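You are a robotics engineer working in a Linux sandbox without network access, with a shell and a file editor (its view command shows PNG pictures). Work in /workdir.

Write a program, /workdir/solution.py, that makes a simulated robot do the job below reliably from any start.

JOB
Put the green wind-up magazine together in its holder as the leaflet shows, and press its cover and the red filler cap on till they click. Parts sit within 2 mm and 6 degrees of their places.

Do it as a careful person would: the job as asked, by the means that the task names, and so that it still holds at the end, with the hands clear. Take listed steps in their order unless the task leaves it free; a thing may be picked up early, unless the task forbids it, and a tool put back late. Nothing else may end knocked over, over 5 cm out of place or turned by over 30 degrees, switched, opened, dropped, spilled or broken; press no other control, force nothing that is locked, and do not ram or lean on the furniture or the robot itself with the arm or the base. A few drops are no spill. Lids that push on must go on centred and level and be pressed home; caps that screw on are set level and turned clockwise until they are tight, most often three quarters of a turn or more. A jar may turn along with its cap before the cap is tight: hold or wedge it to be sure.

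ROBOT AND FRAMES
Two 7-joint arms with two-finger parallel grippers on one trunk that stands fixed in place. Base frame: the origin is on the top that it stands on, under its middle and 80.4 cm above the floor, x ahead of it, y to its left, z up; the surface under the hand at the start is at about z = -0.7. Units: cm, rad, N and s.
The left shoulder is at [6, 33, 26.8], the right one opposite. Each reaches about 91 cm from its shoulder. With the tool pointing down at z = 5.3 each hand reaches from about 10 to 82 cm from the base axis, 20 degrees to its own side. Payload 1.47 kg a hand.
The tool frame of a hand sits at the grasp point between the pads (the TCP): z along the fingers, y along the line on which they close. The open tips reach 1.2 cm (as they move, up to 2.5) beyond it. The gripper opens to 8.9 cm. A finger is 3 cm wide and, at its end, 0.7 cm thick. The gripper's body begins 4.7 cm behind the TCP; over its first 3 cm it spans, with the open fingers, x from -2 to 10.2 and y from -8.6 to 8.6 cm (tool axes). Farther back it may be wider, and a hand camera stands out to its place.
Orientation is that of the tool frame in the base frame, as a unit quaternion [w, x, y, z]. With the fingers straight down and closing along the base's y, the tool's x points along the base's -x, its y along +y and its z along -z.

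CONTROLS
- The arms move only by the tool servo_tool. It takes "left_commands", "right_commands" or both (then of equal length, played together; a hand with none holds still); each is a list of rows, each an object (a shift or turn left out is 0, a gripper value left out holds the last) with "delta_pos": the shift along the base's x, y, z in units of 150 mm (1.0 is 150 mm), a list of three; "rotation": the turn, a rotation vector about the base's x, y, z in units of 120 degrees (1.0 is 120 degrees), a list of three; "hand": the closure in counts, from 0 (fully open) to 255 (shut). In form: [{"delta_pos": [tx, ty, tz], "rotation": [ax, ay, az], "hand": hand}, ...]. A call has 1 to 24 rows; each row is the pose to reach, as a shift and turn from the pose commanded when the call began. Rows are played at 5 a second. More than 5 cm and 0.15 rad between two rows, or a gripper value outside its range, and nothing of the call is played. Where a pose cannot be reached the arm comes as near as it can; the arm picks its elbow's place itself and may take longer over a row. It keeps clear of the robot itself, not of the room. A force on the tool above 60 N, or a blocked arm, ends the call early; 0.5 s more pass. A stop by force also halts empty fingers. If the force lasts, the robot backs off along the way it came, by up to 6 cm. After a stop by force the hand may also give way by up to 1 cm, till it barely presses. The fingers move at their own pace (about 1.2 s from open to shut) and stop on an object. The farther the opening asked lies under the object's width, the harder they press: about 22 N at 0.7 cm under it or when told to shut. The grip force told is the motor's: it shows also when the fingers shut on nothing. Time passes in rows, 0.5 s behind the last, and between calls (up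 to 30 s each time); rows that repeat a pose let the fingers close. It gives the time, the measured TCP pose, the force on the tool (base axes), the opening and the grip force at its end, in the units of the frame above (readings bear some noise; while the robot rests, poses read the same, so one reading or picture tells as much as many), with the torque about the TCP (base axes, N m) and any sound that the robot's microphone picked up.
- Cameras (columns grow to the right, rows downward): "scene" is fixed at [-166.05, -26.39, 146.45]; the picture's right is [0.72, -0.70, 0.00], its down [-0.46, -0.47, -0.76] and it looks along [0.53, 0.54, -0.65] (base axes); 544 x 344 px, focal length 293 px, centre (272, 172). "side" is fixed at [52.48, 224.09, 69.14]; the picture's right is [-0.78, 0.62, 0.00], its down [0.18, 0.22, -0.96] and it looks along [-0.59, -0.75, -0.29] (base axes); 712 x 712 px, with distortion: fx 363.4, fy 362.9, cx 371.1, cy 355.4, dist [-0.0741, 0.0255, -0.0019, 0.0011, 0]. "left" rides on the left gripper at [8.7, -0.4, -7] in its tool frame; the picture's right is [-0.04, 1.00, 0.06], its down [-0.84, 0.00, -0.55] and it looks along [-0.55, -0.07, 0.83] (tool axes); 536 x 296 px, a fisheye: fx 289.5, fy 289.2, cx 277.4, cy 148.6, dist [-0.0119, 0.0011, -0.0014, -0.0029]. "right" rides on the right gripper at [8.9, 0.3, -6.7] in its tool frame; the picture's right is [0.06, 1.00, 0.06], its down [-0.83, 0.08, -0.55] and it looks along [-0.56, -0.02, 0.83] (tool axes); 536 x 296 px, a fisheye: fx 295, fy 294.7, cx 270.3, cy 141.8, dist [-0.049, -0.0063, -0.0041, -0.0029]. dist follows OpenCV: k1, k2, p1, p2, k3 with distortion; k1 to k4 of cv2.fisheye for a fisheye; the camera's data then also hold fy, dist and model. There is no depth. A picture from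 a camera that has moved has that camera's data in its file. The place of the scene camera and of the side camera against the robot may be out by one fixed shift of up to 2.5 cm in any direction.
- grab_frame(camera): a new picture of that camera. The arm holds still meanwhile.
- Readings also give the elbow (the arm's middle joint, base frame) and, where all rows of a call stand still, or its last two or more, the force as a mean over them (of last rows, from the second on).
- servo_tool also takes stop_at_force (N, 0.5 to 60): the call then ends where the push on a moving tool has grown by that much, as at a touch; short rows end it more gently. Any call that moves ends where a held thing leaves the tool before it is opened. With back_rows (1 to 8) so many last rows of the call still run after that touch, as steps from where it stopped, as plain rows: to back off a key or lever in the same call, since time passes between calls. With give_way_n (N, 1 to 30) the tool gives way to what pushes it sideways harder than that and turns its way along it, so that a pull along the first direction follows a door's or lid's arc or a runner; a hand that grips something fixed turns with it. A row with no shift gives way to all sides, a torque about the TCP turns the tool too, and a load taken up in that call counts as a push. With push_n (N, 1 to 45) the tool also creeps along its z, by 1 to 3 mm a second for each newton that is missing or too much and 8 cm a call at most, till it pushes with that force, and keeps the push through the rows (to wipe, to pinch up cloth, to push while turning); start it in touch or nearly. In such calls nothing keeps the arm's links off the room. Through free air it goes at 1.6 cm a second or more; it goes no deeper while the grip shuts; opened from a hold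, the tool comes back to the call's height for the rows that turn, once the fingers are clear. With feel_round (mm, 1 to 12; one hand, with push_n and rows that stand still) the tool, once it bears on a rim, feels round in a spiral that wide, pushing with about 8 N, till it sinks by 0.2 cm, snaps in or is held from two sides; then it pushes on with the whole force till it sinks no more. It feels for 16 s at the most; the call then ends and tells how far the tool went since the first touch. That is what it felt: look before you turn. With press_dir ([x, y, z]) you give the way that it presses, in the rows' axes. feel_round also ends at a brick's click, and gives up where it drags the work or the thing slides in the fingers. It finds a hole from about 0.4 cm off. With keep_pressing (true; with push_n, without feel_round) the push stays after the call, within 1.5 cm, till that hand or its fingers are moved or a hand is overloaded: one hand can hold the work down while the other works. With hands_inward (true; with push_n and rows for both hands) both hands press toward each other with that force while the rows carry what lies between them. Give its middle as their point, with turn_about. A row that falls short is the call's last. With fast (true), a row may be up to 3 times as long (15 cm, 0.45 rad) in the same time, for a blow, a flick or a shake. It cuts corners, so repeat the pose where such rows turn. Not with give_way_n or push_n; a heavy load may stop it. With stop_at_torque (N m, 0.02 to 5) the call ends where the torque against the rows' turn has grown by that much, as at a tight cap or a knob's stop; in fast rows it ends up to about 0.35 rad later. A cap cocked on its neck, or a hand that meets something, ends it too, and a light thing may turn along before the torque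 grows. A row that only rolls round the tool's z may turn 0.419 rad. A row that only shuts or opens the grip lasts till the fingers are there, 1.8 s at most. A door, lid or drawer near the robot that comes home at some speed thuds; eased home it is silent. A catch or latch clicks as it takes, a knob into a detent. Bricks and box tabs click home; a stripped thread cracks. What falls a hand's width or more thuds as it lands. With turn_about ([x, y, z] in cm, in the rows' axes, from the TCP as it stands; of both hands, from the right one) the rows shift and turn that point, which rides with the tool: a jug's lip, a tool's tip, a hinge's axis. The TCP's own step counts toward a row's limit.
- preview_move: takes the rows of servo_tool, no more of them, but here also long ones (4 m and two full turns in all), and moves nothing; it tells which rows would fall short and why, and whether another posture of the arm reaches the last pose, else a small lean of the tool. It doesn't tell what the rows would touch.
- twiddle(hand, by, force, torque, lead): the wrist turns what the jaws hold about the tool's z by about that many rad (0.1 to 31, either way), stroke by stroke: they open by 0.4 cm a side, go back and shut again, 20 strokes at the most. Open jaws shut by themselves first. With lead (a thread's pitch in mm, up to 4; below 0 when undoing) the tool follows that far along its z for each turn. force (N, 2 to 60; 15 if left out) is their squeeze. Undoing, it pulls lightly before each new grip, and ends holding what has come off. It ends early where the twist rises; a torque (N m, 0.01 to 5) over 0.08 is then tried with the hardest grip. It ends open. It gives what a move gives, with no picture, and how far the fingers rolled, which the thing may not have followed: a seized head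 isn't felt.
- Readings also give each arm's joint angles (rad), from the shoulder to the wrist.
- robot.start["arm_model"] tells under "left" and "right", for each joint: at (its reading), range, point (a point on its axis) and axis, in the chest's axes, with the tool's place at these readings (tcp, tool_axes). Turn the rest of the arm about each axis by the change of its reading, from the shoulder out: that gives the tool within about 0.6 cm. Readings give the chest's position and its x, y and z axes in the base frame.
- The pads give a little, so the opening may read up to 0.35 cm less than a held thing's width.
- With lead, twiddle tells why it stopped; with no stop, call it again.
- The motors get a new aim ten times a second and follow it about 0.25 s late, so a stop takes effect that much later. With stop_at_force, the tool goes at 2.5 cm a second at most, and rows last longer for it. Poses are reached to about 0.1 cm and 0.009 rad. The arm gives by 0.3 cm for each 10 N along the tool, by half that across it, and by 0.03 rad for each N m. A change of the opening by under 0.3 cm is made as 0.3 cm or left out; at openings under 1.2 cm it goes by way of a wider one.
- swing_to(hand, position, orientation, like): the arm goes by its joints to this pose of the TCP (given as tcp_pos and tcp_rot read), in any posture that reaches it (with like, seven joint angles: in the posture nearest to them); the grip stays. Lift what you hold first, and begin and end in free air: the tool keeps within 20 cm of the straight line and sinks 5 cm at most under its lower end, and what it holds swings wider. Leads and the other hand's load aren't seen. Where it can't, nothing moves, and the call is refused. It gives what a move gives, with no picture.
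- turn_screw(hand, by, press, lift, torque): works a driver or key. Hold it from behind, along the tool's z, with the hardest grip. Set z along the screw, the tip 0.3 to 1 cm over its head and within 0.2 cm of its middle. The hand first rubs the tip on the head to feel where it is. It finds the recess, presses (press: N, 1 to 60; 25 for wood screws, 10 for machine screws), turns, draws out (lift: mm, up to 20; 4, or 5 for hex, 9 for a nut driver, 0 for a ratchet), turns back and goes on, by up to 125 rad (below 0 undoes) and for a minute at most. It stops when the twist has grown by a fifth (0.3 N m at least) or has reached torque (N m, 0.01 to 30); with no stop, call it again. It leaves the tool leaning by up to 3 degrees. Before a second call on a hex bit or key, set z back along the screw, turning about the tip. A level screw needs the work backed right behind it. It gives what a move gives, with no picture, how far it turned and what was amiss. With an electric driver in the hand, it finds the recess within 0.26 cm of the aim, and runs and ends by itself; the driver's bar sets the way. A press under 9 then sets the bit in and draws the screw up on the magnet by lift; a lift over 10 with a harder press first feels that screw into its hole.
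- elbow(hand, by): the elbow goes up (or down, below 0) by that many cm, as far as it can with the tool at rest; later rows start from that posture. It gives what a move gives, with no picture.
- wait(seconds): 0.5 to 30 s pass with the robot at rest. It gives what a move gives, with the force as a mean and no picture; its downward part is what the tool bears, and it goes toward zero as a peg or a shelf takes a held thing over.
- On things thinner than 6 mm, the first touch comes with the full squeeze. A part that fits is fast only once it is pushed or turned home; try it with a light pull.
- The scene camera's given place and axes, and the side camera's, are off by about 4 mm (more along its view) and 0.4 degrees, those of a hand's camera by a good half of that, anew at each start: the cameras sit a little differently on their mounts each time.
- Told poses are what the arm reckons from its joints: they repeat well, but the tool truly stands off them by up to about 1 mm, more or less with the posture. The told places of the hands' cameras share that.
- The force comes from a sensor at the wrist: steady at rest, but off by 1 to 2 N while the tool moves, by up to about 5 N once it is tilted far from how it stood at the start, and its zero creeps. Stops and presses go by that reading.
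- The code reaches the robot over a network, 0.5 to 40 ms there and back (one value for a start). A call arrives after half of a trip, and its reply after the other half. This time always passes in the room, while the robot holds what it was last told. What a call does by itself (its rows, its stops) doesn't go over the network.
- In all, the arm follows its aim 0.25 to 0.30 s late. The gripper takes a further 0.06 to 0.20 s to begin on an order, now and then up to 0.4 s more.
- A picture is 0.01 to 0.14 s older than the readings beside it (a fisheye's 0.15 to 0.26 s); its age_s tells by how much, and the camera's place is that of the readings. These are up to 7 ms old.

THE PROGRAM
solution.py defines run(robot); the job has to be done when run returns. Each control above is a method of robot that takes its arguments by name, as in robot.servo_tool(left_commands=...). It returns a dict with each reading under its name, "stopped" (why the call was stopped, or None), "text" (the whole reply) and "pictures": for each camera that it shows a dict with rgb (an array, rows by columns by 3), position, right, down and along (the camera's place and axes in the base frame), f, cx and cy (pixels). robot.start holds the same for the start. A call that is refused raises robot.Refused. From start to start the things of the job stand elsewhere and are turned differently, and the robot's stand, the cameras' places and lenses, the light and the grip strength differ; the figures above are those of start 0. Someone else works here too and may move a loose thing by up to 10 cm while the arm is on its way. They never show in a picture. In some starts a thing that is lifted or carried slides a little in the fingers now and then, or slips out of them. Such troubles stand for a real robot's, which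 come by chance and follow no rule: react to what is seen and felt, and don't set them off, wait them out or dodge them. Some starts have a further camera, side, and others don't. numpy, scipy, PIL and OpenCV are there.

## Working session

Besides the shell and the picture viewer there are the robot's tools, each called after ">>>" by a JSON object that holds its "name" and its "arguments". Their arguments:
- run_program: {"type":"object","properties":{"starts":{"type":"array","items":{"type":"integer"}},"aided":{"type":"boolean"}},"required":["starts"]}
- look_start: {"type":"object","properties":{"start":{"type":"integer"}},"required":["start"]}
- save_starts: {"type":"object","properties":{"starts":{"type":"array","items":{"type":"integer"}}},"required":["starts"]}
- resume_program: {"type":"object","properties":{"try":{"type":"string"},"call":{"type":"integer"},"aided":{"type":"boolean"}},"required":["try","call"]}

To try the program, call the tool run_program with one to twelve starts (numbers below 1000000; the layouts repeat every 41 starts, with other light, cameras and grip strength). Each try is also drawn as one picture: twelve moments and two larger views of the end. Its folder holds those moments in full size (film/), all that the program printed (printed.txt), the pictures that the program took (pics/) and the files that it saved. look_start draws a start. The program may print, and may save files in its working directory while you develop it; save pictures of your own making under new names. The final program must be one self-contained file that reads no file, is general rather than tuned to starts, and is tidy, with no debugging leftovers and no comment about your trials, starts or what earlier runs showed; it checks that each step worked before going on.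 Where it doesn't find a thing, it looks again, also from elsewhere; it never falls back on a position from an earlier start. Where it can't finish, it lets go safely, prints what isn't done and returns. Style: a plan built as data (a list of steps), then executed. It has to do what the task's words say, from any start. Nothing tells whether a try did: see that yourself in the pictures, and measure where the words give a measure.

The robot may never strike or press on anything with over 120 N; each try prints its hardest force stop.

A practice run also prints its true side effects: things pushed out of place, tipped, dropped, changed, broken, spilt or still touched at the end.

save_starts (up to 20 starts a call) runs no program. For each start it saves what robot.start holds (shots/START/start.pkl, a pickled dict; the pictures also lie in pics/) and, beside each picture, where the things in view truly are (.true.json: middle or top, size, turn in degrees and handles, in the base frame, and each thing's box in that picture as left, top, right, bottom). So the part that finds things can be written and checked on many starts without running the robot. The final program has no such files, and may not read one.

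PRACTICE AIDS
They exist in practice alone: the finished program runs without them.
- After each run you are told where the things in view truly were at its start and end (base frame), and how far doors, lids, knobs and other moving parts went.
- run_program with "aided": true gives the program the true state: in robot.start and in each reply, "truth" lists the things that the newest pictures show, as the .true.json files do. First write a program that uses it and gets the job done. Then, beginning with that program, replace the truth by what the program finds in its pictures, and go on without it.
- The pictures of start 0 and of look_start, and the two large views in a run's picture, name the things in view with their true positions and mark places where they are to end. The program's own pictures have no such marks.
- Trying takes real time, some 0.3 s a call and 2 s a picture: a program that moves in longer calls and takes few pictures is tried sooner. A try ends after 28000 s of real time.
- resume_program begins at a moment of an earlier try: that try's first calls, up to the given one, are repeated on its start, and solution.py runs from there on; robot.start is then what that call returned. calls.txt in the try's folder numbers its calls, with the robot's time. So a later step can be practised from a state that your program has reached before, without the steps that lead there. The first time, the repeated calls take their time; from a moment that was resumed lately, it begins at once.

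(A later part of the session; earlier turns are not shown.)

>>> {"name": "run_program", "arguments": {"starts": [1048,1049,1050,1051,1052,1053,1054,1055,1056,1057,1058,1059]}}

```text
start 1048: the program ran to its end; ended at 806 s after 498 calls; force stops 0; side effects: none; picture: runs/051_start1048/film.png
truly, at the start (base frame, cm): winding wheel middle [38.6, -1.4, 0.8], turned -82.0 degrees; spring drum middle [41.5, 16.2, 0.8], turned 152.0 degrees; idler gear middle [16.9, 26.1, 0.8], turned 17.0 degrees; feed gear middle [28.9, -23.0, 0.8], turned -105.0 degrees; orange feed tube middle [41.6, 30.4, 0.8], turned -41.0 degrees; ballast weight middle [22.9, 27.8, 0.8], turned 87.0 degrees; green magazine cover middle [13.9, 6.4, 0.7], turned -88.0 degrees; red filler cap middle [41.2, 24.6, 0.7], turned 96.0 degrees; green magazine shell middle [26.3, 8.2, 1.9], turned -89.0 degrees; magazine leaflet middle [64.3, 3.2, 14.9], turned -90.0 degrees; yellow pellet bottle middle [40.0, -16.4, 7.0], turned 99.0 degrees; wooden roof middle [8.5, 49.2, 2.0], turned -6.0 degrees; target rail middle [12.9, 69.0, 0.6], turned -14.0 degrees
truly, at the end (base frame, cm): winding wheel middle [26.2, 15.9, 2.2], turned -37.0 degrees; spring drum middle [26.3, 12.0, 2.2], turned 123.0 degrees; orange feed tube middle [28.4, 1.9, 2.2], turned -89.0 degrees; ballast weight middle [25.6, 2.3, 2.2], turned 91.0 degrees; green magazine cover middle [26.3, 8.2, 2.8], turned -89.0 degrees; red filler cap middle [26.2, 2.6, 4.2], turned 53.0 degrees
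Trying to seat the idler gear: there is no way to carry the idler gear.
The magazine is assembled.

start 1049: the program ran to its end; ended at 787 s after 473 calls; force stops 0; side effects: none; picture: runs/051_start1049/film.png
truly, at the start (base frame, cm): winding wheel middle [33.7, 2.7, 0.3], turned -102.0 degrees; spring drum middle [16.9, 19.8, 0.3], turned -84.0 degrees; idler gear middle [26.2, 13.5, 0.3], turned 155.0 degrees; feed gear middle [33.0, 16.4, 0.3], turned -150.0 degrees; orange feed tube middle [32.9, -8.8, 0.3], turned 63.0 degrees; ballast weight middle [21.4, 33.4, 0.3], turned -7.0 degrees; green magazine cover middle [23.4, -16.2, 0.2], turned -88.0 degrees; red filler cap middle [6.5, 6.4, 0.2], turned 32.0 degrees; magazine leaflet middle [48.3, 10.4, 12.4], turned -88.0 degrees; loader leaflet middle [57.4, -42.7, 12.4], turned -85.0 degrees; brass thumb nut middle [24.4, -39.7, 4.7], turned -85.0 degrees; green magazine shell middle [20.4, 7.9, 1.3], turned -85.0 degrees; black crank middle [25.5, -46.8, 5.3], turned -85.0 degrees; grey loader cover middle [25.4, -45.7, 3.4], turned -85.0 degrees; blue loader body middle [25.4, -46.3, 3.0], turned -85.0 degrees; brass thumb nut middle [25.5, -51.8, 4.7], turned -85.0 degrees
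truly, at the end (base frame, cm): winding wheel middle [19.7, 14.4, 1.5], turned -68.0 degrees; spring drum middle [20.1, 11.1, 1.5], turned 175.0 degrees; orange feed tube middle [22.4, 2.7, 1.5], turned -85.0 degrees; ballast weight middle [20.0, 2.8, 1.5], turned -85.0 degrees; green magazine cover middle [20.4, 7.9, 2.1], turned -85.0 degrees; red filler cap middle [20.6, 3.1, 3.4], turned -52.0 degrees
The magazine is assembled.

start 1050: the program ran to its end; ended at 683 s after 423 calls; force stops 0; side effects: none; picture: runs/051_start1050/film.png
truly, at the start (base frame, cm): winding wheel middle [24.3, 22.0, 0.7], turned 180.0 degrees; spring drum middle [39.8, 17.5, 0.7], turned 28.0 degrees; idler gear middle [31.6, 35.8, 0.7], turned -11.0 degrees; feed gear middle [23.6, 26.4, 0.7], turned 84.0 degrees; orange feed tube middle [41.6, 13.1, 0.7], turned -171.0 degrees; ballast weight middle [11.3, 8.6, 0.8], turned -121.0 degrees; green magazine cover middle [40.9, -0.9, 0.6], turned -73.0 degrees; red filler cap middle [23.8, 1.9, 0.6], turned -159.0 degrees; magazine leaflet middle [60.1, 9.3, 12.8], turned -80.0 degrees; yellow pellet bottle middle [68.4, 43.0, 7.0], turned 19.0 degrees; green magazine shell middle [30.0, 9.7, 1.7], turned -87.0 degrees; wooden roof middle [11.9, 49.0, 2.1], turned -4.0 degrees
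truly, at the end (base frame, cm): winding wheel middle [29.6, 16.5, 1.9], turned 168.0 degrees; spring drum middle [29.8, 13.0, 1.9], turned 29.0 degrees; idler gear middle [28.8, 10.3, 1.9], turned -23.0 degrees; feed gear middle [30.0, 8.3, 1.9], turned 85.0 degrees; orange feed tube middle [31.9, 3.9, 1.9], turned -88.0 degrees; ballast weight middle [29.4, 4.3, 1.9], turned -88.0 degrees; green magazine cover middle [29.9, 9.6, 2.5], turned -88.0 degrees; red filler cap middle [30.0, 4.6, 3.6], turned 113.0 degrees
The magazine is assembled.

start 1051: the program ran to its end; ended at 756 s after 462 calls; force stops 0; side effects: none; picture: runs/051_start1051/film.png
truly, at the start (base frame, cm): winding wheel middle [24.2, 8.4, 0.6], turned 67.0 degrees; spring drum middle [53.4, 14.7, 0.6], turned 172.0 degrees; idler gear middle [52.4, 41.6, 0.6], turned -70.0 degrees; feed gear middle [55.1, 30.2, 0.6], turned 75.0 degrees; orange feed tube middle [46.5, 30.0, 0.6], turned 168.0 degrees; ballast weight middle [48.0, -6.4, 0.6], turned 6.0 degrees; green magazine cover middle [43.1, 15.3, 0.4], turned -97.0 degrees; red filler cap middle [32.4, 34.7, 0.4], turned 35.0 degrees; green magazine shell middle [33.5, 14.2, 1.7], turned -94.0 degrees; pen pot middle [33.6, -14.7, 4.8], turned -44.0 degrees; wooden roof middle [21.5, 58.5, 1.7], turned 9.0 degrees; magazine leaflet middle [70.7, 15.2, 12.9], turned -97.0 degrees; target rail middle [26.6, 75.2, 0.3], turned -4.0 degrees
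truly, at the end (base frame, cm): spring drum middle [33.8, 18.0, 2.0], turned -44.0 degrees; orange feed tube middle [34.9, 7.9, 2.0], turned -94.0 degrees; ballast weight middle [32.2, 8.6, 2.0], turned 86.0 degrees; green magazine cover middle [33.5, 14.3, 2.6], turned -94.0 degrees; red filler cap middle [32.9, 8.8, 4.1], turned -14.0 degrees
Trying to seat the idler gear: the idler gear is not where it was seen.
Trying to seat the ballast weight: the ballast weight is not in the fingers.
The magazine is assembled.

start 1052: the program ran to its end; ended at 946 s after 551 calls; force stops 0; side effects: none; picture: runs/051_start1052/film.png
truly, at the start (base frame, cm): winding wheel middle [33.6, -12.7, 0.1], turned 139.0 degrees; spring drum middle [1.5, 10.6, 0.1], turned -173.0 degrees; idler gear middle [17.0, 24.3, 0.1], turned -5.0 degrees; feed gear middle [-2.7, -8.6, 0.1], turned 69.0 degrees; orange feed tube middle [25.4, -0.2, 0.1], turned 136.0 degrees; ballast weight middle [35.8, -23.1, 0.1], turned 60.0 degrees; green magazine cover middle [5.8, -17.2, 0.0], turned 140.0 degrees; red filler cap middle [16.4, 13.5, 0.0], turned -15.0 degrees; loader leaflet middle [70.9, -22.9, 12.3], turned -51.0 degrees; magazine leaflet middle [40.7, 15.9, 12.3], turned -53.0 degrees; red scrap tray middle [65.3, -47.6, 0.5], turned -31.0 degrees; black crank middle [46.6, -43.7, 4.8], turned -51.0 degrees; brass thumb nut middle [49.6, -47.9, 4.2], turned -51.0 degrees; grey loader cover middle [45.9, -42.8, 3.0], turned -51.0 degrees; blue loader body middle [46.3, -43.2, 2.6], turned -51.0 degrees; brass thumb nut middle [41.7, -38.1, 4.2], turned -51.0 degrees
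truly, at the end (base frame, cm): winding wheel middle [11.2, 0.9, 1.3], turned 176.0 degrees; spring drum middle [13.4, -1.8, 1.3], turned 136.0 degrees; feed gear middle [16.2, -5.4, 1.3], turned 140.0 degrees; orange feed tube middle [20.2, -7.8, 1.3], turned -52.0 degrees; ballast weight middle [18.0, -9.0, 1.3], turned 129.0 degrees; green magazine cover middle [15.4, -4.4, 1.8], turned -51.0 degrees; red filler cap middle [18.3, -8.4, 3.0], turned -37.0 degrees
Trying to lay the cover on: there is no way to carry the green magazine cover.
The magazine is assembled.

start 1053: the program ran to its end; ended at 833 s after 505 calls; force stops 0; side effects: none; picture: runs/051_start1053/film.png
truly, at the start (base frame, cm): winding wheel middle [15.7, 1.5, 0.5], turned 128.0 degrees; spring drum middle [20.7, 42.5, 0.5], turned -9.0 degrees; idler gear middle [12.1, 22.1, 0.5], turned -18.0 degrees; feed gear middle [31.9, 11.6, 0.5], turned 56.0 degrees; orange feed tube middle [26.2, -7.8, 0.5], turned -14.0 degrees; ballast weight middle [25.1, 36.3, 0.5], turned 89.0 degrees; green magazine cover middle [41.2, 7.1, 0.4], turned -90.0 degrees; red filler cap middle [19.9, 23.1, 0.3], turned 139.0 degrees; magazine leaflet middle [54.9, 13.8, 12.3], turned -87.0 degrees; green magazine shell middle [23.6, 9.7, 1.4], turned -86.0 degrees; loader leaflet middle [58.0, -40.4, 12.3], turned -86.0 degrees; brass thumb nut middle [26.1, -36.1, 4.6], turned -86.0 degrees; wooden roof middle [10.2, 50.9, 1.5], turned 15.0 degrees
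truly, at the end (base frame, cm): winding wheel middle [23.1, 16.5, 1.6], turned 134.0 degrees; spring drum middle [23.3, 13.0, 1.6], turned -111.0 degrees; idler gear middle [22.4, 10.3, 1.6], turned 89.0 degrees; feed gear middle [23.6, 8.3, 1.6], turned 60.0 degrees; orange feed tube middle [25.6, 4.1, 1.6], turned -86.0 degrees; ballast weight middle [23.0, 4.3, 1.6], turned 94.0 degrees; green magazine cover middle [23.5, 9.7, 2.2], turned -86.0 degrees; red filler cap middle [23.7, 4.7, 3.4], turned -38.0 degrees
The magazine is assembled.

start 1054: the program ran to its end; ended at 882 s after 529 calls; force stops 0; side effects: none; picture: runs/051_start1054/film.png
truly, at the start (base frame, cm): winding wheel middle [22.8, 12.0, 0.3], turned 6.0 degrees; spring drum middle [7.2, 13.5, 0.3], turned -28.0 degrees; idler gear middle [27.5, -27.6, 0.3], turned 9.0 degrees; feed gear middle [46.0, -9.4, 0.3], turned 9.0 degrees; orange feed tube middle [34.7, -2.7, 0.3], turned -1.0 degrees; ballast weight middle [21.6, 3.8, 0.3], turned -133.0 degrees; green magazine cover middle [13.9, -15.8, 0.1], turned -55.0 degrees; red filler cap middle [0.1, -14.2, 0.1], turned -50.0 degrees; loader leaflet middle [80.8, -22.0, 12.8], turned -48.0 degrees; black crank middle [56.6, -45.7, 5.4], turned -48.0 degrees; magazine leaflet middle [47.4, 14.6, 12.8], turned -46.0 degrees; brass thumb nut middle [50.8, -39.9, 4.7], turned -48.0 degrees; grey loader cover middle [55.8, -44.8, 3.5], turned -48.0 degrees; brass thumb nut middle [60.1, -50.2, 4.7], turned -48.0 degrees; blue loader body middle [56.2, -45.3, 3.0], turned -48.0 degrees; red scrap tray middle [76.4, -46.7, 0.5], turned -40.0 degrees
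truly, at the end (base frame, cm): winding wheel middle [15.8, -0.6, 1.5], turned 3.0 degrees; spring drum middle [18.4, -3.5, 1.5], turned -122.0 degrees; idler gear middle [19.4, -6.4, 1.5], turned 4.0 degrees; feed gear middle [21.8, -7.2, 1.5], turned 156.0 degrees; orange feed tube middle [26.4, -9.6, 1.5], turned -48.0 degrees; ballast weight middle [24.1, -11.0, 1.5], turned -48.0 degrees; green magazine cover middle [20.8, -6.2, 2.1], turned -48.0 degrees; red filler cap middle [24.3, -10.4, 3.4], turned -68.0 degrees
Trying to seat the idler gear: the idler gear is not where it was seen.
The magazine is assembled.

start 1055: the program ran to its end; ended at 864 s after 535 calls; force stops 0; side effects: none; picture: runs/051_start1055/film.png
truly, at the start (base frame, cm): winding wheel middle [24.0, 27.2, 0.7], turned 114.0 degrees; spring drum middle [35.4, 3.0, 0.7], turned 82.0 degrees; idler gear middle [8.6, 5.8, 0.7], turned 149.0 degrees; feed gear middle [27.0, 6.8, 0.7], turned 172.0 degrees; orange feed tube middle [5.1, 18.4, 0.7], turned -19.0 degrees; ballast weight middle [27.6, 38.4, 0.7], turned 160.0 degrees; green magazine cover middle [12.3, -18.9, 0.5], turned -154.0 degrees; red filler cap middle [34.3, -7.6, 0.5], turned -175.0 degrees; magazine leaflet middle [56.4, -2.5, 12.5], turned -93.0 degrees; green magazine shell middle [19.4, 5.0, 1.8], turned -88.0 degrees; gallery leaflet middle [34.1, 89.2, 12.5], turned -88.0 degrees
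truly, at the end (base frame, cm): spring drum middle [19.3, 8.5, 2.0], turned 101.0 degrees; orange feed tube middle [21.4, -0.8, 2.0], turned -88.0 degrees; green magazine cover middle [19.4, 5.0, 2.7], turned -88.0 degrees; red filler cap middle [19.4, -0.1, 4.0], turned 172.0 degrees
Trying to lay the cover on: there is no way to the green magazine cover.
The magazine is assembled.

start 1056: the program ran to its end; ended at 253 s after 181 calls; force stops 0; side effects: none; picture: runs/051_start1056/film.png
truly, at the start (base frame, cm): winding wheel middle [19.4, 19.7, -0.1], turned 95.0 degrees; spring drum middle [36.5, 66.0, -0.1], turned 165.0 degrees; idler gear middle [12.8, 51.9, -0.1], turned -122.0 degrees; feed gear middle [37.4, 35.8, -0.1], turned -94.0 degrees; orange feed tube middle [22.2, 26.9, -0.1], turned 24.0 degrees; ballast weight middle [21.5, 64.0, -0.1], turned -12.0 degrees; green magazine cover middle [33.3, 46.7, -0.2], turned -76.0 degrees; red filler cap middle [12.0, 45.1, -0.2], turned 34.0 degrees; yellow pellet bottle middle [37.6, 19.6, 6.2], turned 177.0 degrees; loader leaflet middle [65.2, -6.4, 12.7], turned -83.0 degrees; brass thumb nut middle [28.8, -4.0, 4.2], turned -83.0 degrees; black crank middle [30.1, -11.7, 4.8], turned -83.0 degrees; grey loader cover middle [30.0, -10.5, 3.0], turned -83.0 degrees; blue loader body middle [30.0, -11.1, 2.5], turned -83.0 degrees; brass thumb nut middle [30.3, -17.1, 4.2], turned -83.0 degrees; wooden roof middle [3.8, 80.3, 1.3], turned -17.0 degrees
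truly, at the end (base frame, cm): winding wheel middle [19.4, 19.7, -0.1], turned 95.0 degrees; spring drum middle [36.5, 66.0, -0.1], turned 165.0 degrees; idler gear middle [12.8, 51.9, -0.1], turned -122.0 degrees; feed gear middle [37.4, 35.8, -0.1], turned -94.0 degrees; orange feed tube middle [22.2, 26.9, -0.1], turned 24.0 degrees; ballast weight middle [21.5, 64.0, -0.1], turned -12.0 degrees; green magazine cover middle [31.9, 54.9, -0.2], turned -76.0 degrees; red filler cap middle [12.0, 45.1, -0.2], turned 34.0 degrees
Trying to calibrate the cameras: the work was not felt at the height at which it was seen.
Trying to calibrate the cameras: the work was not felt at the height at which it was seen.
Trying to calibrate the cameras: the right camera could not be calibrated on the holder.
Not done: calibrate the cameras; seat the spring drum; seat the winding wheel; seat the idler gear; seat the feed gear; seat the orange feed tube; seat the ballast weight; lay the cover on; press the cover till it clicks; set the filler cap in; press the filler cap till it clicks.

start 1057: the program ran to its end; ended at 833 s after 499 calls; force stops 0; side effects: none; picture: runs/051_start1057/film.png
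truly, at the start (base frame, cm): winding wheel middle [7.8, 22.3, 0.6], turned 3.0 degrees; spring drum middle [41.5, 26.1, 0.6], turned 117.0 degrees; idler gear middle [20.4, -8.0, 0.6], turned -39.0 degrees; feed gear middle [17.1, 9.7, 0.6], turned 43.0 degrees; orange feed tube middle [35.8, -22.0, 0.6], turned -7.0 degrees; ballast weight middle [40.6, -9.6, 0.6], turned 62.0 degrees; green magazine cover middle [45.5, 7.1, 0.5], turned -101.0 degrees; red filler cap middle [13.7, 18.2, 0.5], turned 123.0 degrees; yellow pellet bottle middle [25.9, 25.8, 7.0], turned 60.0 degrees; green magazine shell middle [28.6, 3.4, 1.7], turned -89.0 degrees; magazine leaflet middle [65.0, 5.2, 14.1], turned -88.0 degrees; brass thumb nut middle [28.8, -45.3, 5.0], turned -89.0 degrees; black crank middle [29.3, -53.3, 5.7], turned -89.0 degrees; grey loader cover middle [29.2, -52.0, 3.8], turned -89.0 degrees; loader leaflet middle [65.4, -51.6, 14.1], turned -89.0 degrees; pen pot middle [51.0, 44.8, 5.0], turned 52.0 degrees
truly, at the end (base frame, cm): winding wheel middle [28.6, 10.9, 1.9], turned 125.0 degrees; spring drum middle [28.6, 7.1, 1.9], turned 118.0 degrees; ballast weight middle [27.8, -2.1, 1.9], turned 91.0 degrees; green magazine cover middle [28.6, 3.5, 2.5], turned -89.0 degrees; red filler cap middle [28.5, -1.9, 3.7], turned 124.0 degrees
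Trying to seat the feed gear: the feed gear is not where it was seen.
The magazine is assembled.

start 1058: the program ran to its end; ended at 731 s after 455 calls; force stops 0; side effects: none; picture: runs/051_start1058/film.png
truly, at the start (base frame, cm): winding wheel middle [31.0, 1.3, 0.6], turned 170.0 degrees; spring drum middle [28.5, 31.9, 0.6], turned 63.0 degrees; idler gear middle [35.0, 24.0, 0.6], turned -145.0 degrees; feed gear middle [32.2, -14.7, 0.6], turned -128.0 degrees; orange feed tube middle [32.0, 15.0, 0.6], turned 165.0 degrees; ballast weight middle [10.3, 41.2, 0.6], turned -105.0 degrees; green magazine cover middle [40.6, 10.6, 0.5], turned 99.0 degrees; red filler cap middle [11.6, 5.0, 0.5], turned -172.0 degrees; magazine leaflet middle [58.8, 10.2, 14.9], turned -90.0 degrees; green magazine shell middle [22.6, 10.0, 1.6], turned -90.0 degrees; pen pot middle [51.3, 50.9, 4.9], turned 9.0 degrees
truly, at the end (base frame, cm): winding wheel middle [22.6, 17.1, 1.8], turned -174.0 degrees; spring drum middle [22.6, 13.5, 1.8], turned 63.0 degrees; idler gear middle [21.5, 10.7, 1.8], turned -146.0 degrees; feed gear middle [22.6, 8.7, 1.8], turned -98.0 degrees; orange feed tube middle [24.4, 4.2, 1.8], turned -89.0 degrees; ballast weight middle [21.9, 4.6, 1.8], turned 90.0 degrees; green magazine cover middle [22.6, 10.0, 2.4], turned -90.0 degrees; red filler cap middle [22.5, 4.9, 3.6], turned 128.0 degrees
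The magazine is assembled.

start 1059: the program ran to its end; ended at 945 s after 575 calls; force stops 0; side effects: none; picture: runs/051_start1059/film.png
truly, at the start (base frame, cm): winding wheel middle [32.7, -12.3, 0.2], turned -96.0 degrees; spring drum middle [25.4, 30.0, 0.2], turned -33.0 degrees; idler gear middle [17.0, 44.0, 0.2], turned -28.0 degrees; feed gear middle [6.2, 11.2, 0.2], turned -83.0 degrees; orange feed tube middle [9.1, 19.3, 0.2], turned 76.0 degrees; ballast weight middle [37.0, 44.8, 0.2], turned -13.0 degrees; green magazine cover middle [39.0, -2.7, 0.1], turned 145.0 degrees; red filler cap middle [12.1, 5.1, 0.1], turned -89.0 degrees; magazine leaflet middle [58.9, 14.3, 13.9], turned -83.0 degrees; yellow pellet bottle middle [38.4, 59.0, 6.4], turned -176.0 degrees; green magazine shell middle [22.5, 12.8, 1.4], turned -84.0 degrees
truly, at the end (base frame, cm): winding wheel middle [21.7, 19.9, 1.6], turned -62.0 degrees; spring drum middle [22.1, 16.2, 1.6], turned -148.0 degrees; idler gear middle [21.3, 13.3, 1.6], turned -176.0 degrees; feed gear middle [22.7, 11.3, 1.6], turned -123.0 degrees; orange feed tube middle [25.0, 6.8, 1.6], turned -84.0 degrees; ballast weight middle [22.3, 7.0, 1.6], turned -84.0 degrees; green magazine cover middle [22.5, 12.7, 2.3], turned -84.0 degrees; red filler cap middle [22.9, 7.4, 3.6], turned -69.0 degrees
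Trying to seat the spring drum: the spring drum is not where it was seen.
Trying to seat the winding wheel: there is no way to the winding wheel.
Trying to seat the orange feed tube: there is no way to the orange feed tube.
The magazine is assembled.
```

```bash
cd /workdir && md5sum solution.py && wc solution.py && ls runs | tail -15 && ls runs/051_start1056 && cat runs/051_start1056/printed.txt && cat runs/051_start1056/calls.txt | head -80
```

```text
b2bda3cfdaff7df26dea7339e22e7286  solution.py
  2078  12248 106098 solution.py
049_start1047
050_start1047
051_start1048
051_start1049
051_start1050
051_start1051
051_start1052
051_start1053
051_start1054
051_start1055
051_start1056
051_start1057
051_start1058
051_start1059
tmp
calls.txt
film
film.png
pics
printed.txt
solution.py
Trying to calibrate the cameras: the work was not felt at the height at which it was seen.
Trying to calibrate the cameras: the work was not felt at the height at which it was seen.
Trying to calibrate the cameras: the right camera could not be calibrated on the holder.
Not done: calibrate the cameras; seat the spring drum; seat the winding wheel; seat the idler gear; seat the feed gear; seat the orange feed tube; seat the ballast weight; lay the cover on; press the cover till it clicks; set the filler cap in; press the filler cap till it clicks.
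1 2.0 s servo_tool
2 3.2 s servo_tool
3 4.8 s swing_to
4 5.9 s swing_to
5 7.0 s swing_to
6 8.0 s wait
7 8.0 s grab_frame
8 9.7 s swing_to
9 11.3 s swing_to
10 13.3 s swing_to
11 14.3 s swing_to
12 15.3 s wait
13 15.3 s grab_frame
14 18.2 s swing_to
15 19.3 s swing_to
16 20.5 s swing_to
17 22.5 s swing_to
18 23.9 s swing_to
19 25.6 s swing_to
20 27.0 s swing_to
21 28.0 s wait
22 28.0 s grab_frame
23 29.8 s swing_to
24 31.3 s swing_to
25 33.0 s swing_to
26 34.0 s wait
27 34.0 s grab_frame
28 36.0 s swing_to
29 37.0 s wait
30 37.0 s grab_frame
31 38.5 s swing_to
32 40.0 s swing_to
33 41.0 s wait
34 41.0 s grab_frame
35 42.2 s swing_to
36 43.4 s swing_to
37 44.6 s swing_to
38 45.6 s wait
39 45.6 s grab_frame
40 47.9 s swing_to
41 48.9 s wait
42 48.9 s grab_frame
43 70.0 s swing_to
44 71.5 s swing_to
45 72.5 s wait
46 72.5 s grab_frame
47 74.1 s swing_to
48 75.1 s wait
49 75.1 s grab_frame
50 76.6 s swing_to
51 78.2 s swing_to
52 79.8 s swing_to
53 80.8 s wait
54 80.8 s grab_frame
55 82.9 s swing_to
56 83.9 s wait
57 83.9 s grab_frame
58 85.1 s swing_to
59 86.2 s swing_to
60 87.2 s wait
61 87.2 s grab_frame
62 88.6 s swing_to
63 90.0 s swing_to
64 91.0 s wait
65 91.0 s grab_frame
66 92.5 s swing_to
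67 93.8 s swing_to
68 96.0 s swing_to
69 97.0 s wait
70 97.0 s grab_frame
71 100.8 s swing_to
72 102.4 s swing_to
73 103.4 s servo_tool
74 105.8 s servo_tool
75 107.9 s servo_tool
76 108.9 s servo_tool
77 110.1 s servo_tool
78 111.5 s servo_tool
79 115.6 s servo_tool
80 119.0 s swing_to
```

```bash
cd /workdir && ls runs/051_start1051 && cat runs/051_start1051/printed.txt && wc src/*.py
```

```text
calls.txt
film
film.png
pics
printed.txt
solution.py
Trying to seat the idler gear: the idler gear is not where it was seen.
Trying to seat the ballast weight: the ballast weight is not in the fingers.
The magazine is assembled.
    83    298   2489 src/a_head.py
    75    506   3825 src/b_solids.py
   139    793   6338 src/c_shapes.py
   177   1115   9490 src/d_fit.py
   217   1248  11153 src/e_arm.py
   119    747   6451 src/f_space.py
   284   1961  16349 src/g_find.py
   394   2448  21566 src/h_bench.py
   574   3132  28421 src/i_job.py
  2062  12248 106082 total
```

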